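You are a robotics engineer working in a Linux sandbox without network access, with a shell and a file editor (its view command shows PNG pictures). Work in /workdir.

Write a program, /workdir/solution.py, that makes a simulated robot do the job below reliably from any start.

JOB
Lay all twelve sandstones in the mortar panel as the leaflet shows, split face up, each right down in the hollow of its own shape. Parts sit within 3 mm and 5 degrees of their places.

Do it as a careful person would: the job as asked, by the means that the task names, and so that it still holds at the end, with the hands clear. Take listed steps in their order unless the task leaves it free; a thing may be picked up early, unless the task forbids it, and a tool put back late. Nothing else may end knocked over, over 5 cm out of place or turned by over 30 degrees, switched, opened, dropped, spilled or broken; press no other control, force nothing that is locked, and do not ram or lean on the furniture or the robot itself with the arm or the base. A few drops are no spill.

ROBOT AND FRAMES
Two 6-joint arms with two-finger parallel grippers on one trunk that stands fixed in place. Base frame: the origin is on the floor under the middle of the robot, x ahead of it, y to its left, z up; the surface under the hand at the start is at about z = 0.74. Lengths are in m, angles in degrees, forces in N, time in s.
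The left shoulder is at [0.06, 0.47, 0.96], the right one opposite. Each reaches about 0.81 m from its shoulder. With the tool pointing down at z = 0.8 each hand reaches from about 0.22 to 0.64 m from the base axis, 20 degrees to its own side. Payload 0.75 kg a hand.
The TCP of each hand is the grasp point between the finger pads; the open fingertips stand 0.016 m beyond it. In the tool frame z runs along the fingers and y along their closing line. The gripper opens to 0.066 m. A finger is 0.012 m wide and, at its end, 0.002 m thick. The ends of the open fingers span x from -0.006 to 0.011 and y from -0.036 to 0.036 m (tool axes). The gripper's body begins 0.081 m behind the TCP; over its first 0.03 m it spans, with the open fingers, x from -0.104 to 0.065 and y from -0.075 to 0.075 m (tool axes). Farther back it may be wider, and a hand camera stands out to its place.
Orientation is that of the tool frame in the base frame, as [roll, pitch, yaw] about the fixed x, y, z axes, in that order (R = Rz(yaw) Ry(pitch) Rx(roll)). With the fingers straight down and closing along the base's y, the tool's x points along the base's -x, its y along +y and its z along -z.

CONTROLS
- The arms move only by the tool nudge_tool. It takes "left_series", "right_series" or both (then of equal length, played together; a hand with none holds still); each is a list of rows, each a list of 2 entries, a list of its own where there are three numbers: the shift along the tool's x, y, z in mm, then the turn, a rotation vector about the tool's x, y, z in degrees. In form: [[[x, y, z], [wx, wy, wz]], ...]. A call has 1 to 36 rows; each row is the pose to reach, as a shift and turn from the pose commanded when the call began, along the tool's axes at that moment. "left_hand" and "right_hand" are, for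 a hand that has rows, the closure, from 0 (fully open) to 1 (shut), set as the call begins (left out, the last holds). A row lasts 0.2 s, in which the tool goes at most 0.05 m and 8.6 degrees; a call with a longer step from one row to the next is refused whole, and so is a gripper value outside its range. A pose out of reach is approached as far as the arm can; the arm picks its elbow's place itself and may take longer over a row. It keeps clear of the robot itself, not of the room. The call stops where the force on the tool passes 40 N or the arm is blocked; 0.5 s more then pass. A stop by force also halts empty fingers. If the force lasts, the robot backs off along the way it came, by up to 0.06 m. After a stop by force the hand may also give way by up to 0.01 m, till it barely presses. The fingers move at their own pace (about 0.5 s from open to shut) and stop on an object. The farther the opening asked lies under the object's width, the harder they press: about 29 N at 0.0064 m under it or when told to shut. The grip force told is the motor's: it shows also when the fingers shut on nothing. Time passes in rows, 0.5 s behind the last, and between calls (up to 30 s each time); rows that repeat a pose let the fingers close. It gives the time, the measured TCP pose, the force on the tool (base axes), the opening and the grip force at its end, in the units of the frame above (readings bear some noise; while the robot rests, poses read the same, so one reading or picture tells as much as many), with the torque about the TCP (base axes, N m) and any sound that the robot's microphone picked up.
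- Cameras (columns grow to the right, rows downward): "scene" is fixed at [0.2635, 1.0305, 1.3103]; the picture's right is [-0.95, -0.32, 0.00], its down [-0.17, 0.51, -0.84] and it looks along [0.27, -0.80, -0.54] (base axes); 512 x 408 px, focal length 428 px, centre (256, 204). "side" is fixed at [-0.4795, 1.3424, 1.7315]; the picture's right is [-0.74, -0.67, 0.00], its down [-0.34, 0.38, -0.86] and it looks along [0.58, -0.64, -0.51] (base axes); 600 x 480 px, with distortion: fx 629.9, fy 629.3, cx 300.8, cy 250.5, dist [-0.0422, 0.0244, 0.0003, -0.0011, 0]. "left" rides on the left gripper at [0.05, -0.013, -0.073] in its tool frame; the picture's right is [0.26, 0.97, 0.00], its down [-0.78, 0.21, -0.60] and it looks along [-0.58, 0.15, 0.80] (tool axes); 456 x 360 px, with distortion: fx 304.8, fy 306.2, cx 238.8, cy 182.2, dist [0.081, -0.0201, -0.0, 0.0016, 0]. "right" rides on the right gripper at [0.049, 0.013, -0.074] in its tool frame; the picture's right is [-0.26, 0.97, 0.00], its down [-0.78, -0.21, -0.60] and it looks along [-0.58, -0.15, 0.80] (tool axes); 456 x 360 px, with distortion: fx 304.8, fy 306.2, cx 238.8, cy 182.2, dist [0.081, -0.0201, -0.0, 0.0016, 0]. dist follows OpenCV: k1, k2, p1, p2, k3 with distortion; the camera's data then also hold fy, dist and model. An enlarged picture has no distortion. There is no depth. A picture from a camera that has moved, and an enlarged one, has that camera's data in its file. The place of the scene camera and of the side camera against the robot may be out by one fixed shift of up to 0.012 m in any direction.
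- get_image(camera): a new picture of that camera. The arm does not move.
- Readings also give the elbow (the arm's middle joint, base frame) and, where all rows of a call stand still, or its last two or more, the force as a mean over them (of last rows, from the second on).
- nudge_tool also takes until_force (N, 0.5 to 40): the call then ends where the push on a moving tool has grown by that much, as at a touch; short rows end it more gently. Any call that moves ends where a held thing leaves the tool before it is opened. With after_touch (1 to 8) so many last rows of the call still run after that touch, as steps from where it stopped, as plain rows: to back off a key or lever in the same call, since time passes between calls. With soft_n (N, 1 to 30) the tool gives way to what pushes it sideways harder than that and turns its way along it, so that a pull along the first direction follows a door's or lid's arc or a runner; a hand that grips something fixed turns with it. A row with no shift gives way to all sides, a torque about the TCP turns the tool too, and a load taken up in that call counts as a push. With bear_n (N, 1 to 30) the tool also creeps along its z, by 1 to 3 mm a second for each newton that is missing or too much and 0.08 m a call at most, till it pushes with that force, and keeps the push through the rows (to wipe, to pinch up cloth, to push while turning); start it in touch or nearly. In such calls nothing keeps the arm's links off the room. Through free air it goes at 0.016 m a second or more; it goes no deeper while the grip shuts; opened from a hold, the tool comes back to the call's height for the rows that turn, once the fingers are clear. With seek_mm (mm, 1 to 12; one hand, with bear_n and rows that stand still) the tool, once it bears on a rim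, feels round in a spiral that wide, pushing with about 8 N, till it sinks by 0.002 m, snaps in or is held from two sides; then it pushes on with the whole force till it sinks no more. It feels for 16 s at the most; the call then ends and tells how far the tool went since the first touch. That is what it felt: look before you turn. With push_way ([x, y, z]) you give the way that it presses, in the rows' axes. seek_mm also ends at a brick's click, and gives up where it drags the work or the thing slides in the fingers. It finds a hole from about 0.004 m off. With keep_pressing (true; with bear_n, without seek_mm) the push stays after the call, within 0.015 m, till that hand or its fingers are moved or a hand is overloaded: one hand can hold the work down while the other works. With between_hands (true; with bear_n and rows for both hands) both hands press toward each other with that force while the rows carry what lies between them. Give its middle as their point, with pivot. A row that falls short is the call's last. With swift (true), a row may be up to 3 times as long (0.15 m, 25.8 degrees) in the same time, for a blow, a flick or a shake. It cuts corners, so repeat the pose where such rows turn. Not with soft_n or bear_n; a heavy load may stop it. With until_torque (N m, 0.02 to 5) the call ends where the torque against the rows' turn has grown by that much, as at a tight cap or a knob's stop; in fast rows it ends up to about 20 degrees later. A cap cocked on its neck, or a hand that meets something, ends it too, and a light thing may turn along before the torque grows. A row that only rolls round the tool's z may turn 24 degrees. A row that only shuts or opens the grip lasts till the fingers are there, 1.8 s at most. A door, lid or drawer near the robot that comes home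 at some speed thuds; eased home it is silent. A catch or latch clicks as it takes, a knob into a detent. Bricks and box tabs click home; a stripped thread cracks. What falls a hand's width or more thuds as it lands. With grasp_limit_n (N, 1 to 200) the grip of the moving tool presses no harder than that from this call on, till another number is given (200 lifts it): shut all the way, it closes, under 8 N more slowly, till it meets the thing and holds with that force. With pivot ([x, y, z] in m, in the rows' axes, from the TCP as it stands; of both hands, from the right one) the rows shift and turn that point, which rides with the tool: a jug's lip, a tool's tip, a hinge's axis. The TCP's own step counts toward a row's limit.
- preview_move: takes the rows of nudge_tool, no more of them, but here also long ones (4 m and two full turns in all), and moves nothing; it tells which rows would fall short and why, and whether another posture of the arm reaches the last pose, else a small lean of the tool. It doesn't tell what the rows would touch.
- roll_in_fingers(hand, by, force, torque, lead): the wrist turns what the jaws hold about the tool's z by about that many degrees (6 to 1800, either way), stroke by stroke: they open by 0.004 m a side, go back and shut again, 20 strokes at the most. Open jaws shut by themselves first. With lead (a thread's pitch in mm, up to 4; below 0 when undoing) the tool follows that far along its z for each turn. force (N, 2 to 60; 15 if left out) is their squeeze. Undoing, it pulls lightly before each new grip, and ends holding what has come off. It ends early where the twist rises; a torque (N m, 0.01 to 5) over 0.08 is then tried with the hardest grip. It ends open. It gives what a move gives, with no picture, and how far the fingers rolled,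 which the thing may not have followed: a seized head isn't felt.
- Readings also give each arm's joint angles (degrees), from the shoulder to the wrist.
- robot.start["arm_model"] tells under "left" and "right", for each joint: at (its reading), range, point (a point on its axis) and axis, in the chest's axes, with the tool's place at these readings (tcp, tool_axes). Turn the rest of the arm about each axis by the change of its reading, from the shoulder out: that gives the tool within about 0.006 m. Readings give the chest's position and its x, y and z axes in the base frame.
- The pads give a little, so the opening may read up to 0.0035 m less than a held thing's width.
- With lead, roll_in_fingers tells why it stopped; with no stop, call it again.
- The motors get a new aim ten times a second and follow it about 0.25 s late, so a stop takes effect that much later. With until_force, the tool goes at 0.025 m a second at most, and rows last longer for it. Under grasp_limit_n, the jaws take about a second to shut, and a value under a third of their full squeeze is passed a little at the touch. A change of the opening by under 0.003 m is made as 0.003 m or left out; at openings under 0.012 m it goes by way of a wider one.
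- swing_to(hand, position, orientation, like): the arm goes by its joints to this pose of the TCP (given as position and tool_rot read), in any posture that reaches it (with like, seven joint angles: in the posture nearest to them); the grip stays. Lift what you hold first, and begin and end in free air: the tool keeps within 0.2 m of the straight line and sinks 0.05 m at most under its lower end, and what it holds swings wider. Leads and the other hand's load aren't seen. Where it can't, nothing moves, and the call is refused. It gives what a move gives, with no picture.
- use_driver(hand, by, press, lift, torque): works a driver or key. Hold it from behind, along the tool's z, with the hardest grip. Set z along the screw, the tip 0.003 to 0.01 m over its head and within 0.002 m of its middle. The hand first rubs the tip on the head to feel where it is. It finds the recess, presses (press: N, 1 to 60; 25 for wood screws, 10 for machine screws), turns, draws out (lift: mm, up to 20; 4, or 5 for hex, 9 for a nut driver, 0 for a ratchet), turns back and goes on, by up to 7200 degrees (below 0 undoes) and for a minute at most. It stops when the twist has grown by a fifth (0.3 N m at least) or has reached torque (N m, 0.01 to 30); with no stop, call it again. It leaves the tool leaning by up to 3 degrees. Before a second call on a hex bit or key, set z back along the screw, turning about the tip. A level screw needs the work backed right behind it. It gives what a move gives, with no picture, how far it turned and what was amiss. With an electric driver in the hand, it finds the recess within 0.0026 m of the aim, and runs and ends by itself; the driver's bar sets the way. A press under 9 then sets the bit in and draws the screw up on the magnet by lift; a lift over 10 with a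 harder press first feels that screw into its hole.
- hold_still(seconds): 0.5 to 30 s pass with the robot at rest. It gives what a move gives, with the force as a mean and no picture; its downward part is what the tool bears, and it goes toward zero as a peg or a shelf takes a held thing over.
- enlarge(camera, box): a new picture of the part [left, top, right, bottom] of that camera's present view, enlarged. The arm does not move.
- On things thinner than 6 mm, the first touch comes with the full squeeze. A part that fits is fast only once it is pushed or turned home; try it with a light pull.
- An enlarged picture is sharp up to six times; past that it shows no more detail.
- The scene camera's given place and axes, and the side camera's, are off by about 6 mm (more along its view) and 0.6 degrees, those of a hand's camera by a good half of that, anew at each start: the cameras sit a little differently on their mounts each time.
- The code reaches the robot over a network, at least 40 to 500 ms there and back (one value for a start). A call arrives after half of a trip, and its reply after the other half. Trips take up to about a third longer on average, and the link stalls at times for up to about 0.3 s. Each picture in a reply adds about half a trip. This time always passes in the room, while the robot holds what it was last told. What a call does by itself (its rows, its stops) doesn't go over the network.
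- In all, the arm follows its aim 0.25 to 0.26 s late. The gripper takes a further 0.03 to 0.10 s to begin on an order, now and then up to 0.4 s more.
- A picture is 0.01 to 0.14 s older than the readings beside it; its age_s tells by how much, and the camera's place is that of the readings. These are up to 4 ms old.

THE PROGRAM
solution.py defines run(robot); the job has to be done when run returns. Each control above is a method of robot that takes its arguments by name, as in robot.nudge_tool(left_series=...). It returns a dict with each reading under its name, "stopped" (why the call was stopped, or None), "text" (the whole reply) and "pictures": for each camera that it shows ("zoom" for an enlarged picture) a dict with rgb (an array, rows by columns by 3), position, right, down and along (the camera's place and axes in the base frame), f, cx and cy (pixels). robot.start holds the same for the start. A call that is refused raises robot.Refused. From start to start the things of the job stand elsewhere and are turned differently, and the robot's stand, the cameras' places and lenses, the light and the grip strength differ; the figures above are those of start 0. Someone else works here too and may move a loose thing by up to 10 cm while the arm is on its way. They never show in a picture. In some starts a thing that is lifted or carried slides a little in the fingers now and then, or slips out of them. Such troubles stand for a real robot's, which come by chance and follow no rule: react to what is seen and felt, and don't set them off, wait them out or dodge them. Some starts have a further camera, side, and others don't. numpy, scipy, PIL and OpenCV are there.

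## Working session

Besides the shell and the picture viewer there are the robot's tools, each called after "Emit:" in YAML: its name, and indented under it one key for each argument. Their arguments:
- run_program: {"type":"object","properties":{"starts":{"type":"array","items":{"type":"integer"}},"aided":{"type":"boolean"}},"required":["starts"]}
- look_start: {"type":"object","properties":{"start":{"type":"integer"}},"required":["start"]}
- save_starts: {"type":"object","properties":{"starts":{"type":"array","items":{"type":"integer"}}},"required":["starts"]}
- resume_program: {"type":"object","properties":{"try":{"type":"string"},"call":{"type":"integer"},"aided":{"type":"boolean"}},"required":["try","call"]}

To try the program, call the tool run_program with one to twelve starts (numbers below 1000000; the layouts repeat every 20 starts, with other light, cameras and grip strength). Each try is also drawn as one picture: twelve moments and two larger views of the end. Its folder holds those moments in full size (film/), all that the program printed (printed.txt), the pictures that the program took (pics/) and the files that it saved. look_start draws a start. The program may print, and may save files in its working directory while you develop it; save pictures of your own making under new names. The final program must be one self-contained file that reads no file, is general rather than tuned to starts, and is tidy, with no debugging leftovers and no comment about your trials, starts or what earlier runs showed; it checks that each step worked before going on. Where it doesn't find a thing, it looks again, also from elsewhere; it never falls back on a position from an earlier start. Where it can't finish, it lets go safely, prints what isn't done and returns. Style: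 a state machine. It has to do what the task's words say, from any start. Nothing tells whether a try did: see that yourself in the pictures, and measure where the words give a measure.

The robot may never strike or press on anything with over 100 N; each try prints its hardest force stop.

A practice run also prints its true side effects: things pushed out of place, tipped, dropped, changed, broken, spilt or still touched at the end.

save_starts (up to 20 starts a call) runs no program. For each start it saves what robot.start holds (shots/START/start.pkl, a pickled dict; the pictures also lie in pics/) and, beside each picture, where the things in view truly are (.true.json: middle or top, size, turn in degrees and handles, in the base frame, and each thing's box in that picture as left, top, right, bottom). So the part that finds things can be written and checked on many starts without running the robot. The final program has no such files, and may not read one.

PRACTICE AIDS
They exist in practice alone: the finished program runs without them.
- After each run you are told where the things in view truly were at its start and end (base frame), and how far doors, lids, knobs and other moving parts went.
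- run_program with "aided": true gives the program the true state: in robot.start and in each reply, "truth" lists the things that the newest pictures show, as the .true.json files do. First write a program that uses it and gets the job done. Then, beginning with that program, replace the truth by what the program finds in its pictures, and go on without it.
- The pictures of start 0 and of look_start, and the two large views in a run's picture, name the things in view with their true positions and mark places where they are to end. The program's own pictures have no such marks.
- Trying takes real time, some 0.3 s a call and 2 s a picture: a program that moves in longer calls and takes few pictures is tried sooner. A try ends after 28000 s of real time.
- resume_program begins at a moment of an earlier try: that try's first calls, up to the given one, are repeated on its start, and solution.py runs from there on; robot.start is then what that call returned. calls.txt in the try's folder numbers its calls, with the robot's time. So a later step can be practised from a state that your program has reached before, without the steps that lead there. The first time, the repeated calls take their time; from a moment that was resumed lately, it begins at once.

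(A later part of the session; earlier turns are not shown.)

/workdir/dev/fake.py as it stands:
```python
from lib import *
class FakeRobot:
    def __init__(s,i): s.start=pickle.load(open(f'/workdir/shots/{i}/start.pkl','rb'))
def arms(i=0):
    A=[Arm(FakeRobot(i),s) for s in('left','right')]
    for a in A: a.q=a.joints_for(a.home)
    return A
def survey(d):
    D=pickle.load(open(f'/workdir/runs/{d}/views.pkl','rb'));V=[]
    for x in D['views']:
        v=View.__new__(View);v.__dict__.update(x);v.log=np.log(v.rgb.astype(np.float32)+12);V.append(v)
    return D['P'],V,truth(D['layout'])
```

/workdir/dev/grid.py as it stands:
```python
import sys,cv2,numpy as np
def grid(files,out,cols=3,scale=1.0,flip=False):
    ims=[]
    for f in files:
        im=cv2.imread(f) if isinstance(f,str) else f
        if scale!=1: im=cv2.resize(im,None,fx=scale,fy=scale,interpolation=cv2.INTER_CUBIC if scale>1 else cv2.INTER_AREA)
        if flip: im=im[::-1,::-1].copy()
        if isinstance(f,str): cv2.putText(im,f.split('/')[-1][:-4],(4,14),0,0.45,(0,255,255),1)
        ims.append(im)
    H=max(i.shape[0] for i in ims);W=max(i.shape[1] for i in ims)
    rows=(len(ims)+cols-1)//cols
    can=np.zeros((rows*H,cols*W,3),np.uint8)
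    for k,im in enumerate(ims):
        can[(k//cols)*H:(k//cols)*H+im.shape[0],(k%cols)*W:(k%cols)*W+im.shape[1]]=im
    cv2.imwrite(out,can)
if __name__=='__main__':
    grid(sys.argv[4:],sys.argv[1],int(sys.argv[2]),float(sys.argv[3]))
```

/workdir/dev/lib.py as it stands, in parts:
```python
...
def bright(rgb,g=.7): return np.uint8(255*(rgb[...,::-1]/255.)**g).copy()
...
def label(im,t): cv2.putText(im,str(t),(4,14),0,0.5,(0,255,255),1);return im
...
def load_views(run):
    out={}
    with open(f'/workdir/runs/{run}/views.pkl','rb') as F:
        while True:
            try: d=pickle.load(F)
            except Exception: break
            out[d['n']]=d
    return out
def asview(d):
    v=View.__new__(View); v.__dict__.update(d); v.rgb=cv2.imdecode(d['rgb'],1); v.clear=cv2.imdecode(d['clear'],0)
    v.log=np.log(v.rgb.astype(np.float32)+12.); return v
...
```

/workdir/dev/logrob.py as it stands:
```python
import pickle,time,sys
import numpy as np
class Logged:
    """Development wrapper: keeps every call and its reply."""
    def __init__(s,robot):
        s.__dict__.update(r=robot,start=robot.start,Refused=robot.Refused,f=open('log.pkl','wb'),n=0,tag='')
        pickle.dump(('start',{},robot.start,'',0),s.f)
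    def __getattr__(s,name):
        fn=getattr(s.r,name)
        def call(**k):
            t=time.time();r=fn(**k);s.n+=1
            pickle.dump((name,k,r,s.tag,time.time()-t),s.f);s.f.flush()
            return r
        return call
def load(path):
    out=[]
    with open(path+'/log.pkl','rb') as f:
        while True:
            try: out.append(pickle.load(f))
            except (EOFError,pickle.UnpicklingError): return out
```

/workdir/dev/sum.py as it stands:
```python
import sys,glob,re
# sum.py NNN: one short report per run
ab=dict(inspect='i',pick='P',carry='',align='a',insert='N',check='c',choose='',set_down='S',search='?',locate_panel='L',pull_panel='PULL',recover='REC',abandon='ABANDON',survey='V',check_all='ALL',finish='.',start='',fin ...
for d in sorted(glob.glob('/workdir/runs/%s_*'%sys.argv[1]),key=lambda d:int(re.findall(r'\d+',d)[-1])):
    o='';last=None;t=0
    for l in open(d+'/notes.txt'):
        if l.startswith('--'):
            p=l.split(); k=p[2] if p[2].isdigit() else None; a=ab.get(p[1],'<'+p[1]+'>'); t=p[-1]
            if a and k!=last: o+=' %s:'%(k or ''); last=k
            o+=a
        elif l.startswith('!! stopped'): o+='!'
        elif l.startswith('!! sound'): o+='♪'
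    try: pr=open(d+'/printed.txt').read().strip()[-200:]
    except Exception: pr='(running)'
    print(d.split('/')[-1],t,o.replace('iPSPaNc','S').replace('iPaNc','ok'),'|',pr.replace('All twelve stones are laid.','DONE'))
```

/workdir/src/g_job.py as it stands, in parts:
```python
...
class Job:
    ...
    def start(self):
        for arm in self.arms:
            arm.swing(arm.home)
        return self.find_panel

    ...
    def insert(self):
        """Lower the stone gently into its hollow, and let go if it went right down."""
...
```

```bash
cd /workdir && sed -n 1,280p src/g_job.py
```

```text
# ---------------------------------------------------------------------------------------------
# The job
# ---------------------------------------------------------------------------------------------

PATIENCE = 90         # states that may be spent on one stone
HOVER = 0.032         # height of a stone over its seat while it is aligned
FEEL = np.array([[0, 0], [0, 0], [2, 0], [-2, 0], [0, 2], [0, -2]]) / 1000   # tried in turn at a rim


def survey_points(sweep):
    """Points to look at for each arm, in a zigzag over the work area; each sweep is a little offset."""
    x, y = [(0.0, 0.0), (0.03, 0.1), (-0.04, 0.05), (0.04, -0.05)][sweep % 4]
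    points = [np.array([ahead + x, aside + y, RIB_Z]) for k, aside in enumerate(np.arange(-0.3, 0.71, 0.2))
              for ahead in (0.38, 0.6)[::1 if k % 2 else -1]]
    return {"left": [p for p in points if p[1] > 0.02], "right": [p for p in points if p[1] <= 0.02]}


class Job:
    """The state machine.  Each state is a method that does one step and returns the next state."""

    def __init__(self, robot):
        self.robot, self.table = robot, Table()
        self.arms = [Arm(robot, side) for side in ("left", "right")]
        self.arm = self.arms[0]       # the arm that is out; the other waits at its home
        self.stone = None             # the stone whose turn it is
        self.hold = None              # its pose in the hand, while it is held
        self.lost_at = None           # where it was when it went missing
        self.goal = None              # pose of the hand at which it sits in its hollow
        self.panel_home = None
        self.clues = []               # fits of things that may be stones and weren't seen from near
        self.failed_grips, self.abandoned, self.confirmed = [], [], []
        self.count = collections.Counter()

    def run(self):
        state = self.start
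        while state is not None:
            note('--', state.__name__, STONES.index(self.stone) if self.stone else '', self.arm.side, 't=%.0f' % self.arm.reply['t']) #dbg
            if self.tally("states") > PATIENCE and state not in (self.set_down, self.recover):
                state = self.abandon
            try:
                state = state()
            except (Interrupted, self.robot.Refused) as trouble:
                note('!! trouble', repr(trouble)) #dbg
                state = self.recover if self.tally("troubles") < 12 else None
        self.report()

    def tally(self, what):
        """Count one more of something for the present stone."""
        self.count[what, self.stone] += 1
        return self.count[what, self.stone]

    def report(self):
        missing = [stone.name for stone in STONES if stone not in self.table.laid]
        print("Not laid: " + ", ".join(missing) if missing else "All twelve stones are laid.")

    # -- moving and looking ---------------------------------------------------------------------

    def extent(self):
        """Points of the hand and of what it holds, in the hand's frame."""
        held = [] if self.hold is None else [apply(self.hold, self.stone.corners)]
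        return np.concatenate([HAND_BODY, *both_fingers(FINGER, self.arm.opening), *held])

    def travel(self, T):
        """Rise to a safe height, cross over and come down to a pose of the hand."""
        arm, extent = self.arm, self.extent()
        floor, pace = (TRAVEL_Z, FAST) if self.hold is None else (CARRY_Z, CARRY)
        rise, fall = (max(floor - apply(U, extent)[:, 2].min(), 0.0) for U in (arm.hand, T))
        if rise > 0.005:
            arm.go(raised(arm.hand, rise), CARRY)
        for bow in (0.0, 0.04, 0.08, 0.14):
            way = arm.way_to(raised(T, fall), np.linspace(0.0, 1.0, 21), bow)[2:-2]
            swept = np.concatenate([apply(arm.hand_at(q), extent) for q in way])
            if room_to_surroundings(swept) > 0.0 and swept[:, 2].min() > floor - 0.008:
                break
        if bow: note('   bow', bow, '%.3f %.3f' % (room_to_surroundings(swept), swept[:, 2].min())) #dbg
        arm.go(raised(T, fall), pace, bow)
        if fall > 0.002:
            arm.go(T, CARRY)

    def use(self, arm):
        """Make this the arm that is out."""
        if arm is not self.arm:
            self.travel(self.arm.home)
            self.arm = arm
        return arm

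    def nearest_arm(self, point):
        return min(self.arms, key=lambda arm: norm(SHOULDER[arm.side] - point))

    def views_of(self, points, distance):
        """A view of each point by the arm that is out, each from another side than the last."""
        views, T = [], None
        for point in points:
            T = viewpoint(self.arm, self.table, point, distance, unlike=T)
            if T is not None:
                self.travel(T)
                views.append(self.arm.look())
        return views

    def panel_in(self, view):
        """The panel's pose as a near view shows it; None if the panel isn't where it was."""
        hidden_by = self.table.stones() + ([] if self.hold is None else [(self.stone, view.hand @ self.hold)])
        hold = weights((0.3, 0.3, 0.7), (0.003, 0.003, 0.001))
        fit = Fit(PANEL, [view], self.table.panel, hold, (0.006, 0.004, 0.002), hidden_by)
        note('   panel %.2f %.2f %d' % (fit.support, fit.weakest, fit.seen), mm(inv(self.table.panel) @ fit.pose)); shot('panel', fit) #dbg
        if fit.seen < 20:
            return self.table.panel
        return fit.pose if fit.weakest > 0.35 else None

    def register(self, views):
        """Update the panel's pose from near views and make them agree with it; whether it was there."""
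        poses = [self.panel_in(view) for view in views]
        if not poses or any(T is None for T in poses):
            return False
        mean = np.mean([pose_twist(inv(self.table.panel) @ T) for T in poses], axis=0)
        self.table.panel = levelled(self.table.panel @ twist_pose(mean), RIB_Z)
        for view, T in zip(views, poses):
            view.camera = self.table.panel @ inv(T) @ view.camera
        return True

    def take_stock(self, views, stones, centre, radius, heights, thorough=False):
        """Note where the views show any of these stones within a circle."""
        table = self.table

        def wanted_at(point):
            return norm(point[:2] - centre[:2]) < radius and table.could_lie_at(point)

        known = [(stone, T) for stone, T in table.loose.items() if stone in stones]
        fixed = [(body, T) for body, T in table.bodies() if body not in table.loose]
        found, places = recognise(views, stones, known, wanted_at, heights, fixed, thorough)
        self.clues = [clue for clue in self.clues if not wanted_at(clue.pose[:3, 3])]
        if thorough:
            table.loose = {stone: T for stone, T in table.loose.items() if not wanted_at(T[:3, 3])}
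        else:
            self.clues += [fit for fit in places if fit.merit > 0.35]
        for stone, fit in found.items():
            table.note(stone, fit.pose)
            note('   found', STONES.index(stone), '%.2f' % fit.merit, fit.pose[:3, 3] * 1000, 'yaw %.0f tilt %.0f' % (yaw_of(fit.pose), tilt_of(fit.pose))); thorough and shot('found', fit) #dbg

    def examine(self, point):
        """Look at a place from near, and note what stone lies there."""
        views = self.views_of([point + 0.015 * Z] * 2, 0.19)
        if over_panel(self.table.panel, point, 0.02):
            self.register(views)
        stones = [stone for stone in STONES if stone not in self.table.laid]
        self.take_stock(views, stones, point, 0.04, [max(point[2], TABLE_Z) + 0.025], thorough=True)

    def holding(self):
        return self.hold is not None and self.arm.opening > 0.02

    def measure_hold(self, view, guesses=()):
        """Find the held stone's pose in the hand; whether the view showed it."""
        def best(guesses):
            hold = weights((3.0, 6.0, 3.0), (0.006, 0.002, 0.003))
            fits = [Fit(self.stone, [view], view.hand @ guess, hold, (0.008, 0.005, 0.003, 0.002), held=True)
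                    for guess in guesses]
            return max(fits, key=lambda fit: fit.score + fit.weakest)

        fit = best([self.hold, *guesses])
        if fit.weakest < 0.6:
            fit = best([self.hold, *guesses] + [turn(Y, angle) @ self.hold @ shift(x, 0.0, z) for angle in range(-60, 61, 15)
                                                for x in (-0.012, 0.0, 0.012) for z in (0.0, -0.006)])
        note('   hold %.2f %.2f %d col %.1f' % (fit.support, fit.weakest, fit.seen, face_error(self.stone, [view], fit.pose)), mm(inv(view.hand @ self.hold) @ fit.pose), 'open %.1f' % (1000 * (self.arm.opening - self.stone.width))); shot('hold', fit) #dbg
        if fit.support > 0.5:
            change = inv(view.hand @ self.hold) @ fit.pose
            self.hold = self.hold @ twist_pose(pose_twist(change) * (1.0 if self.stone.moved_by(change) > 0.003 else 0.5))
        return fit.support > 0.5

    def let_go(self, opening):
        """Open the fingers so far, note the stone where it then lies and draw the hand out."""
        arm = self.arm
        self.table.note(self.stone, arm.hand @ self.hold)
        self.hold, arm.load = None, 0.0
        arm.grip(opening)
        self.back_out()

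    def back_out(self):
        arm = self.arm
        arm.go(shift(*0.025 * way_out(arm.hand)) @ arm.hand, SLOW)
        arm.grip(FULL_OPENING)

    # -- states: getting to know the table --------------------------------------------------------

    def start(self):
        for arm in self.arms:
            arm.swing(arm.home)
        return self.find_panel

    def find_panel(self):
        """Find the panel roughly: with the fixed cameras, else with a hand's camera from above."""
        def views():
            for camera in ("scene", "side"):
                if camera in self.robot.start["pictures"]:
                    yield View(self.robot.get_image(camera=camera)["pictures"][camera])
            for y in (0.15, 0.35, -0.05):
                yield from self.views_of([np.array([0.48, y, RIB_Z])], 0.36)

        self.travel(self.arm.home)
        laid = [(stone, stone.seat) for stone in self.table.laid]
        for view in views():
            fit = search_panel(view, laid)
            note('   panel search', fit and (fit.support, fit.seen, fit.pose[:3, 3])) #dbg
            if fit is not None and fit.support > 0.42 and fit.seen > 100:
                self.table.panel = levelled(fit.pose, RIB_Z)
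                return self.calibrate if self.panel_home is None else self.locate_panel
        return self.find_panel if self.tally("panel searches") < 3 else self.finish

    def calibrate(self):
        """View the panel in many postures to learn each arm's joint offsets and camera mount."""
        table, sightings = self.table, []
        for arm in reversed(self.arms):
            self.use(arm)
            for T in calibration_poses(arm, table.panel, 9):
                self.travel(T)
                view = arm.look()
                fit = search_panel(view, near=table.panel)
                if fit is not None and fit.support > 0.45:
                    sightings.append((view, fit))
        table.panel, sightings = calibrate(self.arms, sightings, table.panel)
        for arm in self.arms:
            own = [(view, fit) for view, fit in sightings if view.arm is arm]
            if len(own) < 5 or not arm.find_fingers([view for view, _ in own]):
                return self.find_panel if self.tally("calibrations") < 3 else self.finish
            arm.find_grey(own)
            note('   ', arm.side, len(own), arm.tips[:3, 3] * 1000, arm.offsets, mm(arm.mount_error)) #dbg
        self.panel_home = table.panel
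        note('   panel at', table.panel[:3, 3] * 1000, yaw_of(table.panel)) #dbg
        return self.survey

    def locate_panel(self):
        """Find the panel exactly after it has been moved."""
        table = self.table
        if self.hold is None:
            self.use(self.nearest_arm(table.panel[:3, 3]))
        laid = [(stone, stone.seat) for stone in table.laid]
        for view in self.views_of([table.panel[:3, 3]] * 2, 0.3):
            fit = search_panel(view, laid, near=table.panel)
            note('   panel search', fit and (fit.support, fit.weakest, fit.seen, mm(inv(table.panel) @ fit.pose))) #dbg
            if fit is not None and fit.weakest > 0.45 and fit.seen > 60:
                table.panel = levelled(fit.pose, RIB_Z)
                return self.choose if self.hold is None else self.carry
        return self.find_panel

    def survey(self):
        """Look over the whole work area for the stones and for bare table."""
        points, views = survey_points(self.count["surveys"]), []
        self.count["surveys"] += 1
        for arm in sorted(self.arms, key=lambda arm: arm is not self.arm):
            self.use(arm)
            views += self.views_of(points[arm.side], 0.33)
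        self.table.map_bare(views)
        shot_map(self.table) #dbg
        stones = [stone for stone in STONES if stone not in self.table.laid]
        self.take_stock(views, stones, WORK_CORNER + WORK_SIZE / 2, 0.75, [BOARD_Z + 0.023])
        return self.choose

    def choose(self):
        """Take the next stone in the leaflet's order."""
        todo = [stone for stone in STONES if stone not in self.table.laid + self.abandoned]
        if not todo:
            return self.check_all
        if self.stone is not todo[0]:
            self.stone, self.failed_grips, self.lost_at = todo[0], [], None
        if self.count["pulls"] < 3 and any(lay_cost(self.arms, self.table, stone) > PULL_COST for stone in todo):
            return self.pull_panel
        return self.inspect if self.stone in self.table.loose else self.search

    def pull_panel(self):
        """Draw the panel a little nearer, with the shut fingers in a corner of a hollow."""
        table = self.table
        self.count["pulls"] += 1
        hard = [stone for stone in STONES if stone not in table.laid and lay_cost(self.arms, table, stone) > 1.0]
        move = plan_pull(self.arms, table, hard, self.panel_home)
        hook = None if move is None or norm(move) < 0.008 else plan_hook(self.arms, table, unit(move))
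        note('   pull', move, hook and hook[1][:3, 3]) #dbg
        if hook is None:
            return self.choose
        arm, hand, way = self.use(hook[0]), hook[1], unit(move)
        self.travel(raised(hand, 0.03))
        if self.panel_in(arm.look()) is None:
```

```bash
cd /workdir && sed -n 281,540p src/g_job.py
```

```text
            return self.locate_panel
        arm.grip(0.0)
        arm.settle(raised(hand, 0.018), 0.002)
        arm.go(hand, SLOW)
        distance, gone = norm(move) + 0.006, 0.0
        for aim in np.arange(0.012, distance + 0.045, 0.006):
            if gone > distance - 0.003 or aim - gone > 0.045:
                break
            arm.go(shift(*aim * way - 0.35 * (aim - gone) * Z) @ hand, SLOW)
            gone = (arm.hand[:3, 3] - hand[:3, 3]) @ way
            note('   pulled %.0f %.1f' % (aim * 1000, gone * 1000), (arm.hand[:3, 3] - hand[:3, 3]) * 1000, arm.reply[arm.side + '_contact_force']) #dbg
        arm.go(shift(*(gone - 0.005) * way) @ hand, SLOW)
        self.back_out()
        table.panel = shift(*max(gone - 0.006, 0.0) * way) @ table.panel
        return self.locate_panel

    # -- states: finding and taking a stone -------------------------------------------------------

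    def inspect(self):
        """Look from near at where the stone was last seen."""
        table, stone = self.table, self.stone
        point, plan = table.loose[stone][:3, 3], plan_pick(self.arms, table, stone, DETOUR_COST)
        self.use(plan[0] if plan else self.nearest_arm(point))
        self.examine(point)
        if stone not in table.loose:
            self.lost_at = point
            return self.search
        return self.check if table.is_seated(stone, table.loose[stone]) else self.pick

    def search(self):
        """Look for a missing stone: round its last place, at likely things, then everywhere."""
        table, stone = self.table, self.stone
        clues = best_first(clue for clue in self.clues
                           if norm(np.subtract(TINTS[clue.body.colour], TINTS[stone.colour])[:2]) < 0.1)
        clues.sort(key=lambda clue: (clue.body.colour != stone.colour, clue.merit > 0.68))
        if self.lost_at is not None:
            point, self.lost_at = self.lost_at, None
            self.use(self.nearest_arm(point))
            stones = [other for other in STONES if other not in table.laid and
                      (other not in table.loose or norm(table.loose[other][:3, 3] - point) < 0.18)]
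            self.take_stock(self.views_of([point] * 3, 0.3), stones, point, 0.18, [BOARD_Z + 0.02, RIB_Z + 0.03])
        elif clues and self.tally("clues") % 6:
            self.clues.remove(clues[0])
            self.use(self.nearest_arm(clues[0].pose[:3, 3]))
            self.examine(clues[0].pose[:3, 3])
            if stone in table.loose:
                return self.pick
        else:
            return self.survey if self.tally("surveys") < 4 else self.abandon
        return self.inspect if stone in table.loose else self.search

    def pick(self):
        """Take the stone, after a last look at it from between the open fingers."""
        table, stone = self.table, self.stone
        detour_cost = DETOUR_COST * (1 + self.count["set down", stone])
        plan = plan_pick(self.arms, table, stone, detour_cost, self.failed_grips)
        if plan is None:
            return self.abandon
        arm, grip, opening = self.use(plan[0]), *plan[1:]
        note('   grip', arm.side, desc(grip), 'cost %.1f' % grip.cost, 'lay' if grip in grips(stone, True) else 'fetch', opening, arm.joints_for(table.loose[stone] @ grip.hand)) #dbg
        place = table.loose[stone]
        back = shift(*(grip.depth + 0.012) * way_out(place @ grip.hand))
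        self.travel(back @ place @ grip.hand)
        view = arm.look()
        fit = Fit(stone, [view], place, weights((1.0, 1.0, 3.0), (0.005, 0.005, 0.002)), (0.009, 0.005, 0.003, 0.002),
                  table.bodies(without=stone))
        note('   pre %.2f %.2f %d col %.1f' % (fit.support, fit.weakest, fit.seen, face_error(stone, [view], fit.pose)), mm(inv(place) @ fit.pose)); shot('pre', fit) #dbg
        if fit.weakest < 0.45 or face_error(stone, [view], fit.pose) > 3.5:
            self.failed_grips.append(grip)
            return self.inspect
        table.note(stone, fit.pose)
        place = table.loose[stone]
        hand = place @ grip.hand
        if opening < FULL_OPENING:
            arm.grip(opening)
        arm.settle(back @ hand, 0.0015)
        arm.go(hand, SLOW, learn=True)
        arm.settle(hand, 0.0018, tries=2)
        note('   down', mm(inv(place) @ arm.hand @ inv(grip.hand)), arm.reply[arm.side + '_contact_force']) #dbg
        if arm.hand[2, 3] - hand[2, 3] < 0.004:
            self.hold = inv(arm.hand) @ place
            arm.grip(0.0)
            note('   shut %.1f' % (1000 * (arm.opening - stone.width)), mm(inv(place) @ arm.hand @ inv(grip.hand))) #dbg
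        if self.hold is None or not -0.005 < arm.opening - stone.width < 0.014:
            self.hold = None
            self.failed_grips.append(grip)
            arm.grip(opening)
            self.back_out()
            return self.inspect
        del table.loose[stone]
        arm.load = stone.mass
        self.failed_grips.append(grip)
        arm.go(shift(*0.03 * way_out(hand)) @ hand, SLOW)
        along, _, height = (inv(self.hold) @ inv(grip.hand))[:3, 3]
        askew, self.hold = self.hold, inv(shift(along, 0.0, height) @ grip.square)
        if not self.holding():
            return self.recover
        return self.carry if self.measure_hold(arm.look(), [askew]) else self.set_down

    # -- states: laying it ------------------------------------------------------------------------

    def carry(self):
        """Bring the stone over its hollow, if it can be laid as it is held."""
        cost, seat = plan_lay(self.arm, self.table, self.stone, self.hold, slack=True)
        note('   lay cost %.1f' % cost, mm(inv(self.hold) @ FINGERS_DOWN)) #dbg
        if cost > lay_cost(self.arms, self.table, self.stone) + DETOUR_COST * (1 + self.count["set down", self.stone]) or cost == np.inf:
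            return self.set_down
        self.travel(raised(self.table.panel @ seat @ inv(self.hold), HOVER))
        return self.align

    def align(self):
        """Measure the held stone and the hollow in one picture, and aim accordingly."""
        arm, table, stone = self.arm, self.table, self.stone
        if not self.holding():
            return self.recover
        view = arm.look()
        if not self.measure_hold(view):
            return self.set_down
        panel = self.panel_in(view)
        if panel is None:
            return self.locate_panel
        cost, seat = plan_lay(arm, table, stone, self.hold, slack=True)
        if cost == np.inf:
            return self.set_down
        feel = FEEL[self.count["blocked", stone] % len(FEEL)]
        self.goal = levelled(panel) @ shift(*feel) @ seat @ inv(self.hold)
        if not arm.is_at(raised(self.goal, HOVER), 0.007):
            arm.go(raised(self.goal, HOVER), SLOW)
            return self.align
        return self.insert

    def insert(self):
        """Lower the stone gently into its hollow, and let go if it went right down."""
        arm, stone = self.arm, self.stone
        arm.settle(raised(self.goal, 0.018))
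        note('   over', mm(inv(self.goal @ self.hold) @ arm.hand @ self.hold)) #dbg
        arm.go(raised(self.goal, -0.003), CREEP)
        note('   in', mm(inv(self.goal @ self.hold) @ arm.hand @ self.hold), arm.reply[arm.side + '_contact_force']) #dbg
        if not self.holding():
            return self.recover
        if arm.hand[2, 3] - self.goal[2, 3] > 0.0045:
            arm.go(raised(self.goal, HOVER), SLOW)
            return self.align if self.tally("blocked") % len(FEEL) else self.set_down
        self.let_go(stone.width + RELEASE_GAP)
        return self.check

    def set_down(self):
        """Put the stone on the bare table, turned so that it can be taken for laying."""
        arm, table, stone = self.arm, self.table, self.stone
        if not self.holding():
            return self.recover
        self.tally("set down")
        for _ in range(3):
            place = plan_set_down(arm, self.arms, table, stone, self.hold)
            note('   set down at', place is not None and (place[:3, 3], yaw_of(place), tilt_of(place))) #dbg
            if place is None:
                place = self.below()
                break
            self.travel(raised(place @ inv(self.hold), 0.025))
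            if not self.holding():
                return self.recover
            before = self.hold
            self.measure_hold(arm.look())
            if stone.moved_by(inv(before) @ self.hold) < 0.006:
                break
        arm.go(raised(place @ inv(self.hold), -0.003), SLOW)
        note('   put', mm(inv(place) @ arm.hand @ self.hold)) #dbg
        self.let_go(min(stone.width + 0.02, FULL_OPENING))
        table.note(stone, levelled(table.loose[stone], TABLE_Z))
        self.failed_grips = []
        return self.pick

    def below(self):
        """The held stone's pose once it has come straight down on whatever is under it."""
        place = self.arm.hand @ self.hold
        while self.table.room(apply(place, self.stone.corners)) > 0.001:
            place = raised(place, -0.002)
        return place

    def check(self):
        """See from two sides that the stone is right down in its hollow."""
        table, stone = self.table, self.stone
        views = self.views_of([apply(table.panel @ stone.seat, 0.02 * Z)] * 2, 0.18)
        if not self.register(views):
            return self.locate_panel
        if not self.seen_seated(stone, views):
            return self.inspect if self.tally("doubts") < 6 else self.abandon
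        del table.loose[stone]
        table.laid.append(stone)
        return self.choose

    def seen_seated(self, stone, views):
        seat = self.table.panel @ stone.seat
        fit = Fit(stone, views, seat, weights(4.0, 0.004), (0.006, 0.004, 0.002), self.table.bodies(without=stone))
        note('   seat', STONES.index(stone), '%.2f %.2f %d col %.1f' % (fit.support, fit.weakest, fit.seen, face_error(stone, views, fit.pose)), mm(inv(seat) @ fit.pose), 'top %.1f' % (1000 * (apply(inv(seat) @ fit.pose, stone.top)[:, 2].max() - stone.height))); shot('seat', fit) #dbg
        return fit.weakest > 0.4 and face_error(stone, views, fit.pose) < 3.5 and self.table.is_seated(stone, fit.pose)

    # -- states: ending, and troubles ---------------------------------------------------------------

    def check_all(self):
        """Look over the finished panel; a stone that seems amiss is checked again from near."""
        table, self.stone = self.table, None
        self.use(self.nearest_arm(table.panel[:3, 3]))
        views = self.views_of(apply(table.panel, [[x, 0.0, 0.01] for x in (-0.09, -0.09, 0.09, 0.09)]), 0.25)
        if not self.register(views):
            return self.locate_panel
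        for stone in [stone for stone in table.laid if stone not in self.confirmed]:
            self.confirmed.append(stone)
            if not self.seen_seated(stone, showing(views, apply(table.panel @ stone.seat, stone.height * Z))):
                table.laid.remove(stone)
                table.note(stone, table.panel @ stone.seat)
        return self.finish if len(table.laid + self.abandoned) == len(STONES) else self.choose

    def recover(self):
        """After a stop or a lost stone: get the hand into free air and take up the work again."""
        arm, table = self.arm, self.table
        if arm.aim is None:
            return self.start
        if self.hold is not None:
            arm.grip(0.0)
            if not self.holding():
                point = (arm.hand @ self.hold)[:3, 3]
                note('!! lost the stone at', point) #dbg
                table.loose.pop(self.stone, None)
                self.hold, self.lost_at, arm.load = None, np.r_[point[:2], BOARD_Z], 0.0
        arm.lift_clear(TRAVEL_Z + 0.03)
        if self.hold is not None:
            table.loose.pop(self.stone, None)
            return self.carry if self.measure_hold(arm.look()) else self.set_down
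        arm.grip(FULL_OPENING)
        if self.panel_home is None:
            return self.find_panel
        return self.survey if table.bare is None else self.choose

    def abandon(self):
        """Leave a stone that can't be laid, and go on with the others."""
        if self.stone is None:
            return self.finish()
        if self.holding():
            self.set_down()
        self.abandoned.append(self.stone)
        self.stone = None
        return self.choose

    def finish(self):
        self.travel(self.arm.home)
        return None


def run(robot):
    robot = start_logging(robot) #dbg
    Job(robot).run()
```

```bash
cd /workdir && python dev/sum.py 011; cat dev/brief.sh; ls runs | tail -15; sed -n 1,70p runs/011_start14/notes.txt | grep -v '^     v' | cut -c1-200
```

```text
011_start1 t=1328 FCV 0:S 1:ok 2:ok 3:iPSPaNaNc 4:S 5:S 6:ok 7:S 8:S 9:ok 10:S 11:?PSPaNcALL :. | DONE
011_start3 t=1362 FCV 0:S 1:ok 2:ok 3:iPSPaaNc 4:S 5:iPSPaNaaNc 6:??PaNc 7:ok 8:ok 9:ok 10:S 11:SALL 9:icALL :. | DONE
011_start4 t=1468 FCV 0:S 1:ok 2:ok 3:S 4:iPSPi?ok 5:iPS!REC?S 6:ok 7:ok 8:S 9:ok 10:S 11:SALL :. | DONE
011_start5 t=1312 FCV 0:S 1:ok 2:ok 3:iPaNaNaNc 4:S 5:S 6:iPaaNc 7:ok 8:S 9:ok 10:iPi?S 11:okALL :. | DONE
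011_start6 t=1337 FCV 0:PULLLiPi?iPABANDON 1:ok 2:ok 3:iPaSPS 4:S 5:S 6:iPaaNc 7:ok 8:S 9:ok 10:S 11:okALL :. | Not laid: brown stone (row 1, place 1)
011_start7 t=1654 FCV 0:PULLLiPSPSPok 1:ok 2:ok 3:iPS 4:iPi?S 5:S 6:ok 7:S 8:iPSPok 9:ok 10:ok 11:iPaNaNcALL :. | DONE
011_start8 t=1765 FCV 0:PULLLPULLPULLiPSPaNaNaNaNaNaNSPaNaNaNaNaNaNSPaNaNaNaNc 1:ok 2:ok 3:ok 4:S 5:Sok 6:ok 7:ok 8:S 9:ok 10:?PSPSPaNc 11:okALL :. | DONE
011_start10 t=1599 FCV 0:S 1:ok 2:ok 3:S 4:S 5:S 6:ok 7:iPS 8:S 9:ok 10:S 11:SALL :. | DONE
011_start13 t=2305 FCV 0:????PSPaNc 1:iPiPok 2:ok 3:iPiPSP!REC?iPaSPaNc 4:iPSPaaNc 5:iPSP!REC?okok 6:??PaNc 7:ok 8:iPSPaaNcok 9:ok 10:iPSPaaLFLFLFLFLFLFLFLFLFLFLFLFLFLFLFLFLFLFLFLFLFLFLFLFLFLSPaaNcok 11:SALL :. | DONE
011_start14 t=1340 FCV 0:PULLL??PABANDON 1:ok 2:ok 3:S 4:S 5:S 6:iPi?ok 7:ok 8:iPSPok 9:ok 10:iPRECS 11:SALL :. | Not laid: brown stone (row 1, place 1)
#!/bin/bash
# one line per state
grep -v '^     v' /workdir/runs/$1/notes.txt | grep -v "   panel 0\|   down\|   shut\|   over\|   put\|set down at" | cut -c1-120 | sed 's/  */ /g' | awk '/^--/{printf "\n%s |",$0; next}{printf "%s;",$0}' | cut -c1-${2:-260}
008_start8
008_start9
009_start18
010_start0
010_start2
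011_start1
011_start10
011_start13
011_start14
011_start3
011_start4
011_start5
011_start6
011_start7
011_start8
-- start  left t=0
-- find_panel  left t=2
   panel search (0.5726823745719627, 633, array([0.5, 0.1, 0.8]))
-- calibrate  left t=5
   misfit [0.3 1.1 0.6 0.5 1.  0.5 0.7 0.3 0.8 0.9 0.7 1.  0.9 0.9 0.9 1.4 1.7 0.7]
    left 9 [ 4.4  0.3 13.4] [ 1.1  0.2 -0.2 -2.   0.   0.1] [-0.2 -0.   0.  -1.4  1.6  0.5]
    right 9 [ 2.2  1.9 11.9] [ 0.3  0.4 -0.5 -0.1 -1.2  2.2] [ 0.1  0.1  0.   1.9 -0.9 -6.1]
   panel at [502.6 133.  766. ] -89.59527911907742
-- survey  left t=82
   found 8 0.75 [ 391.5 -266.2  751.8] yaw 145 tilt 1
   found 2 0.73 [516.5 428.9 751.7] yaw -11 tilt 1
   found 5 0.71 [ 577.9 -143.4  750.9] yaw 42 tilt 2
   found 4 0.70 [ 540.6 -300.1  751.3] yaw 20 tilt 1
   found 9 0.70 [531.8 531.2 751.6] yaw 88 tilt 0
   found 7 0.70 [660.6 417.2 751.1] yaw -15 tilt 0
   found 1 0.69 [387.9 415.8 751.9] yaw -87 tilt 2
   found 6 0.67 [394.5 567.8 752.2] yaw -117 tilt 0
   found 11 0.67 [674.2 554.  750.3] yaw -117 tilt 16
   found 10 0.64 [ 630.6 -283.2  750.8] yaw 114 tilt 0
   found 3 0.59 [ 406.1 -161.8  754. ] yaw -115 tilt 5
-- choose  right t=148
-- pull_panel 0 right t=148
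   pull [-0.  0.  0.] [0.4 0.2 0.8]
   panel 0.81 0.80 159 [ 0.  -0.1 -0.   0.8  0.4  1. ]
   pulled 12 3.9 [-2.5  4.6  1.6] [11.3, -5.4, -0.8]
   pulled 18 4.7 [-2.8  6.2  2.7] [9.5, -2.8, -1.0]
   pulled 24 7.5 [-5.3  7.4  3.8] [18.4, -9.0, 2.2]
   pulled 30 7.3 [-5.4  6.7  3.1] [15.0, -7.2, 7.6]
   pulled 36 8.1 [-6.2  6.8  2.9] [19.3, -9.1, 6.7]
   pulled 42 12.5 [-10.2   8.4   3.1] [19.2, -8.9, 8.8]
   pulled 48 17.9 [-15.2  10.5   3.3] [19.9, -9.8, 9.3]
   pulled 54 24.3 [-21.4  12.3   2.4] [20.2, -9.8, 8.2]
   pulled 60 29.8 [-26.5  14.4   2.3] [18.6, -8.8, 9.6]
   pulled 66 35.0 [-31.5  15.8   1. ] [19.4, -9.7, 8.9]
   pulled 72 39.9 [-36.1  17.4   1.2] [20.3, -9.0, 8.5]
-- locate_panel 0 left t=214
   panel search (0.8485075272992341, np.float64(0.8386027214514786), 471, array([ 0.1, -0.2,  1. , -2.1, -0.4,  0.6]))
```

```bash
cd /workdir && cat dev/truth.py dev/t_plan.py dev/t_fit.py dev/mkcases.py; ls shots | head -30
```

```text
import json,pickle,glob,numpy as np
SIZES=[(77,47),(72,47),(106,47),(58,47),(63,38),(107,38),(65,38),(79,38),(96,56),(65,56),(84,56),(67,56)]
def sid(t): return SIZES.index((round(t['size'][0]*1000),round(t['size'][1]*1000)))
def truth(i):
    out={}
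    for f in glob.glob(f'/workdir/shots/{i}/pics/*.true.json'):
        for t in json.load(open(f))['things']:
            out[sid(t) if t['name'].endswith('sandstone') else t['name']]=t
    return out
from fake import *
import time
TR=pickle.load(open('/workdir/view/tr.pkl','rb'))
A=arms()
for a in A: a.offsets[:]=0
def layout(i):
    tr=truth(i);tb=Table();tp=tr['mortar panel'];tb.panel=flat(*tp['centre'][:2],RIB_Z,tp['yaw'])
    for k,st in enumerate(STONES):
        t=tr[k];T=flat(*t['centre'][:2],t['centre'][2]-.0125,t['yaw'])
        if t['tilt']>0 and i in TR and k in TR[i]: T=pose(TR[i][k][:3,:3],t['centre'])@shift(z=-.0125)
        elif t['tilt']==0: T[2,3]=t['foot_top_z'][0]
        tb.loose[st]=T
    return tb,tr
def desc(g):
    e=Rotation.from_matrix((g.hand@inv(g.square))[:3,:3]).as_euler('xyz',degrees=True);pit=np.degrees(np.arcsin(g.square[2,0]))
    return 'p%d a%d'%(round(-pit),round(g.square[0,3]*1000))+(' s%d r%d'%(round(e[2]),round(e[0])) if abs(e).max()>1 else '')
if __name__=='__main__':
  for i in map(int,sys.argv[1:]):
    tb,tr=layout(i);t=time.time();o=[];L=[]
    for k,st in enumerate(STONES):
        L.append(lay_cost(A,tb,st));p=plan_pick(A,tb,st,DETOUR_COST)
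        if p is None: o.append('%d:NONE(t%d)'%(k,tr[k]['tilt']))
        else:
            a,g,op=p;d=g in grips(st,True)
            if g.cost>3 or op<.066: o.append('%d:%s%s[%s%s]'%(k,a.side[0],'D' if d else 'f',desc(g),'' if op==.066 else ' o%d'%(op*1000)))
            else: o.append('%d:%s%s'%(k,a.side[0],'D' if d else 'f'))
        del tb.loose[st];tb.laid.append(st)
    print(i,'%.0fs'%(time.time()-t),'lay',np.round(L,1).tolist(),'\n     ',' '.join(o),flush=True)
import sys; sys.path.insert(0,'/workdir/dev')
import lib; from lib import *
holds,seats=pickle.load(open('/workdir/view/cases.pkl','rb'))
def prep():
    cache={}
    for c in seats:
        key=(c['run'],c['t'])
        if key not in cache:
            vs=[asview(d) for d in c['views']]; st=[(STONES[j],c['panel']@STONES[j].seat) for j in c['laid']+[c['k']]]
            for v in vs:
                f=Fit(PANEL,[v],c['panel'],weights((.3,.3,.7),(.003,.003,.001)),(.006,.004,.002),st)
                v.camera=c['panel']@inv(f.pose)@v.camera
            cache[key]=vs
        c['v']=cache[key]
        if c.get('all'): c['v']=showing(c['v'],apply(c['panel']@STONES[c['k']].seat,.025*Z))
    for h in holds: h['v']=[(n,asview(d)) for n,d in h['views']]
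def seatfit(c,pre=np.eye(4)):
    s=STONES[c['k']]; seat=c['panel']@s.seat
    hid=[(STONES[j],c['panel']@STONES[j].seat) for j in c['laid']]+[(PANEL,c['panel'])]
    f=Fit(s,c['v'],seat@pre,weights(4.,.004),(.006,.004,.002),hid); return f,mm(inv(seat)@f.pose)
def ev_seat(show=0):
    R=[]
    for c in seats:
        f,e=seatfit(c); s=STONES[c['k']]; top=apply(from_mm(e),s.top)-s.top; R.append(np.r_[e,top[:,2].max()*1000,f.support,f.weakest])
        if show and (R[-1][6]>show): print(c['run'],c['k'],c['t'],c.get('all'),R[-1])
    R=np.array(R); return 'seat mean %s sd %s maxtop q90 %.1f max %.1f'%(R.mean(0),R.std(0),np.quantile(R[:,6],.9),R[:,6].max())
def ev_hold(show=0):
    R=[];R0=[]
    for h in holds:
        if h['inpanel']: continue
        s=STONES[h['k']]; H=h['prior']
        for i,(n,v) in enumerate(h['v']):
            f=Fit(s,[v],v.hand@H,weights((3.,6.,3.),(.006,.002,.003)),(.008,.005,.003,.002)); e=mm(inv(v.hand@H)@f.pose)
            if i==0: R0.append(np.r_[e,f.support]); H=inv(v.hand)@f.pose
            else:
                R.append(np.r_[e,norm(apply(from_mm(e),s.corners)-s.corners,axis=1).max()*1000,f.support,f.weakest])
                if show and R[-1][6]>show: print(h['run'],h['k'],h['t'],n,v.n,R[-1])
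    R=np.array(R);R0=np.array(R0); return 'hold0 mean %s sd %s\nhold mean %s sd %s q90 %.1f max %.1f'%(R0.mean(0),R0.std(0),R.mean(0),R.std(0),np.quantile(R[:,6],.9),R[:,6].max())
if __name__=='__main__':
    prep(); print(ev_seat(2.5)); print(ev_hold(3)); sys.exit()
    for ch in [dict(ht=9,hs=9,bu=9,bt=9),{},dict(ht=.04),dict(ht=.09),dict(hs=.06),dict(bt=.4),dict(bt=1.5),dict(bu=.25),{'in':4},{'in':9},dict(k=0)]:
        PAR.update(base); PAR.update(ch); print(ch); print(ev_seat()); print(ev_hold())
import sys; sys.path.insert(0,'/workdir/dev')
from lib import *
holds,seats=[],[]
for run in ['010_start0','010_start2']:
    V=load_views(run); S=states(run); laid=[]
    for s in S:
        for l in s['lines']:
            if l.startswith('panel at'): n=nums(l); panel=flat(n[0]/1000,n[1]/1000,RIB_Z,n[3])
    ep=None
    for i,s in enumerate(S):
        if s['name']=='pick':
            ep=None
            if any(l.startswith('hold') for l in s['lines']) and S[i+1]['name']=='carry':
                h=[l for l in s['lines'] if l.startswith('hold')][0]; d=nums(h[h.index('['):h.index(']')])
                l=S[i+1]['lines'][0]; H=inv(from_mm(nums(l[l.index('['):]))@inv(FINGERS_DOWN))
                ep=dict(run=run,k=s['k'],prior=H@inv(from_mm(d)),views=[('pick',V[s['views'][-1]])],t=s['t'],inpanel=PANEL.distance(panel,V[s['views'][-1]]['hand'][None,:3,3]*[1,1,0]+[0,0,.75])[0]<0); holds.append(ep)
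        elif s['name'] in('align','set_down') and ep: ep['views']+=[(s['name'],V[n]) for n in s['views']]
        elif s['name']=='insert': 
            if ep and S[i+1]['name']!='check': ep=None
        elif s['name']=='check' and len(s['views'])==2:
            seats.append(dict(run=run,k=s['k'],views=[V[n] for n in s['views']],panel=panel,laid=[j for j in laid if j!=s['k']],t=s['t']))
            if S[i+1]['name']=='choose' and s['k'] not in laid: laid.append(s['k'])
        elif s['name']=='check_all':
            for k in range(12): seats.append(dict(run=run,k=k,views=[V[n] for n in s['views']],panel=panel,laid=[j for j in range(12) if j!=k],t=s['t'],all=1))
pickle.dump((holds,seats),open('/workdir/view/cases.pkl','wb')); print(len(holds),len(seats))
0
1
10
11
12
13
14
15
16
17
18
19
2
3
4
5
6
7
8
9
```

```bash
cd /workdir && dev/brief.sh 011_start14 230 | sed -n 6,16p; echo; dev/brief.sh 011_start6 230 | sed -n 6,18p; ls runs/011_start14 runs/011_start14/dbg | head -40
```

```text
-- choose right t=148 |
-- pull_panel 0 right t=148 | pull [-0. 0. 0.] [0.4 0.2 0.8]; pulled 12 3.9 [-2.5 4.6 1.6] [11.3, -5.4, -0.8]; pulled 18 4.7 [-2.8 6.2 2.7] [9.5, -2.8, -1.0]; pulled 24 7.5 [-5.3 7.4 3.8] [18.4, -9.0, 2.2]; pulled 30 7.3 [-5.4 6.7
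-- locate_panel 0 left t=214 | panel search (0.8485075272992341, np.float64(0.8386027214514786), 471, array([ 0.1, -0.2, 1. , -2.1, -0.4, 0.6]));
-- choose 0 left t=224 |
-- search 0 left t=224 | found 10 0.75 [ 631.2 -281.9 750.6] yaw 114 tilt 4;
-- search 0 right t=240 | found 0 0.59 [ 685.5 -134.5 735.2] yaw 105 tilt 26;
-- pick 0 right t=246 |
-- abandon 0 right t=246 |
-- choose right t=246 |
-- inspect 1 right t=246 | found 1 0.79 [388.4 415.6 751.3] yaw -87 tilt 2;
-- pick 1 left t=263 | grip left p0 a0 h16 cost 0.0 lay 0.066 [-11.2 19.6 124.2 2. 36.2 76.7]; pre 0.86 0.85 39 col 2.6 [-0.2 -0.5 0.2 -1. -0.2 0.7]; hold 0.79 0.74 31 col 3.2 [ 0.4 -2.5 -0.2 1.1 0.2 -0.7] open -0.7;

-- choose right t=159 |
-- pull_panel 0 right t=159 | pull [-0. 0. 0.] [0.4 0.2 0.8]; pulled 12 3.4 [-2.2 4. 1.2] [11.8, -4.6, -1.1]; pulled 18 4.9 [-2.6 7.2 2.7] [13.8, -5.0, -0.5]; pulled 24 5.2 [-2.8 7.6 2.6] [16.7, -6.8, 1.3]; pulled 30 10.2 [-7.4 9.
-- locate_panel 0 left t=222 | panel search (0.8257459782559984, np.float64(0.8025083268788216), 484, array([ 0.1, -0. , 1.4, -2.4, -0.4, 0.3]));
-- choose 0 left t=231 |
-- inspect 0 left t=231 | found 0 0.72 [ 677. -150.2 748.4] yaw -177 tilt 15;
-- pick 0 right t=244 | grip right p44 a18 h18 cost 6.0 fetch 0.066 [ 32.5 66.2 37.5 -18.8 49.6 39.5]; pre 0.52 0.46 67 col 12.4 [-0.1 0.2 1.5 -2.1 0.8 -0.5];
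-- inspect 0 right t=251 |
-- search 0 right t=258 | found 10 0.76 [ 637.5 -249.9 751.1] yaw 118 tilt 3; found 5 0.73 [ 546.7 -106.6 752.9] yaw 6 tilt 4; found 0 0.69 [715.6 -96.8 740.6] yaw -178 tilt 0;
-- inspect 0 right t=270 | found 0 0.70 [715.9 -96.8 740.4] yaw -178 tilt 2;
-- pick 0 right t=278 |
-- abandon 0 right t=278 |
-- choose right t=278 |
-- inspect 1 right t=278 | found 1 0.79 [441.2 465.3 752.5] yaw -90 tilt 0;
runs/011_start14:
calls.txt
dbg
film
film.png
notes.txt
pics
printed.txt
solution.py
views.pkl

runs/011_start14/dbg:
000_bare.jpg
001_panel_v30.jpg
002_found_v33.jpg
003_found_v34.jpg
004_found_v36.jpg
005_found_v35.jpg
006_found_v37.jpg
007_found_v38.jpg
008_pre_v39.jpg
009_hold_v40.jpg
010_hold_v41.jpg
011_panel_v41.jpg
012_panel_v42.jpg
013_panel_v43.jpg
014_seat_v42.jpg
015_seat_v43.jpg
016_found_v44.jpg
017_found_v45.jpg
018_pre_v46.jpg
019_hold_v47.jpg
020_hold_v48.jpg
021_panel_v48.jpg
022_panel_v49.jpg
023_panel_v50.jpg
024_seat_v49.jpg
025_seat_v50.jpg
026_found_v51.jpg
027_found_v52.jpg
```

View /workdir/start0/pics/000_side.png

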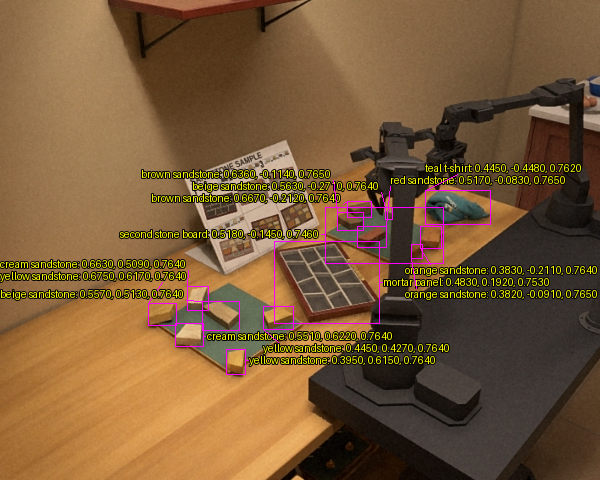

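```bash
cd /workdir && cat dev/sh.py; ls runs/011_start6/dbg | head -24 | tr '\n' ' '; python - <<'E'
import sys; sys.path.insert(0,'dev')
from lib import *
ims=[]
for run,ns in (('011_start6',[33,34,38,39,40]),('011_start14',[33,34,36,35])):
    V=load_views(run)
    for n in ns: ims.append(label(bright(asview(V[n]).rgb),run[4:]+' v%d'%n))
ims=[cv2.resize(i,(456,360)) for i in ims]
cv2.imwrite('view/sh.jpg',np.vstack([np.hstack(ims[i:i+3]) for i in (0,3,6)]))
import pickle
s=pickle.load(open('shots/0/start.pkl','rb'))
for j in s['arm_model']['right']['joints'] if 'joints' in s['arm_model']['right'] else [s['arm_model']['right']]: print(j)
E
```

```text
import sys,glob,cv2,numpy as np
# sh.py run n1 n2 ... : montage of dbg overlays by index
d=sys.argv[1]; ims=[]
for a in sys.argv[2:]:
    fs=sorted(glob.glob(f'/workdir/runs/{d}/dbg/{int(a):03d}_*')) if a.isdigit() else sorted(glob.glob(f'/workdir/runs/{d}/dbg/*_{a}.jpg'))
    for f in fs:
        im=cv2.imread(f); h,w=im.shape[:2]; k=640/w; im=cv2.resize(im,(640,int(h*k)),interpolation=cv2.INTER_AREA); c=np.zeros((506,640,3),np.uint8); c[:min(506,im.shape[0])]=im[:506]
        cv2.putText(c,f.split('/')[-1][:-4],(4,16),0,.55,(0,255,255),1); ims.append(c)
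n=3 if len(ims)>4 else 2
while len(ims)%n: ims.append(np.zeros_like(ims[0]))
cv2.imwrite('/workdir/view/sh.jpg',np.vstack([np.hstack(ims[i:i+n]) for i in range(0,len(ims),n)]),[1,90])
000_bare.jpg 001_panel_v30.jpg 002_found_v34.jpg 003_found_v33.jpg 004_pre_v35.jpg 005_found_v42.jpg 006_found_v41.jpg 007_found_v44.jpg 008_found_v43.jpg 009_pre_v45.jpg 010_hold_v46.jpg 011_hold_v47.jpg 012_panel_v47.jpg 013_panel_v48.jpg 014_panel_v49.jpg 015_seat_v48.jpg 016_seat_v49.jpg 017_found_v51.jpg 018_found_v50.jpg 019_pre_v52.jpg 020_hold_v53.jpg 021_hold_v54.jpg 022_panel_v54.jpg 023_panel_v55.jpg {'at': [51.23, 13.08, 0.0, 85.03, -0.01, 83.07, 50.91], 'range': [[-175.0, 175.0], [-104.0, 70.0], [0.0, 0.0], [2.0, 178.0], [-175.0, 175.0], [-105.0, 126.0], [-175.0, 175.0]], 'point': [[0.06, -0.47, -0.0481], [0.06, -0.47, 0.0], [0.06, -0.47, 0.0], [0.1388, -0.3719, 0.2787], [0.2628, -0.2175, 0.2505], [0.3248, -0.1403, 0.2364], [0.3235, -0.142, 0.1317]], 'axis': [[0.0, 0.0, 1.0], [-0.7797, 0.6262, 0.0], [0.0, 0.0, 0.0], [-0.7797, 0.6262, 0.0], [0.6199, 0.7719, -0.141], [-0.7797, 0.6262, -0.0001], [-0.0128, -0.0161, -0.9998]], 'slides': [False, False, False, False, False, False, False], 'tcp': [0.3223, -0.1435, 0.0367], 'tool_axes': [[-0.9999, -0.0047, 0.0121], [-0.0049, 0.9999, -0.016], [-0.012, -0.0161, -0.9998]]}
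```

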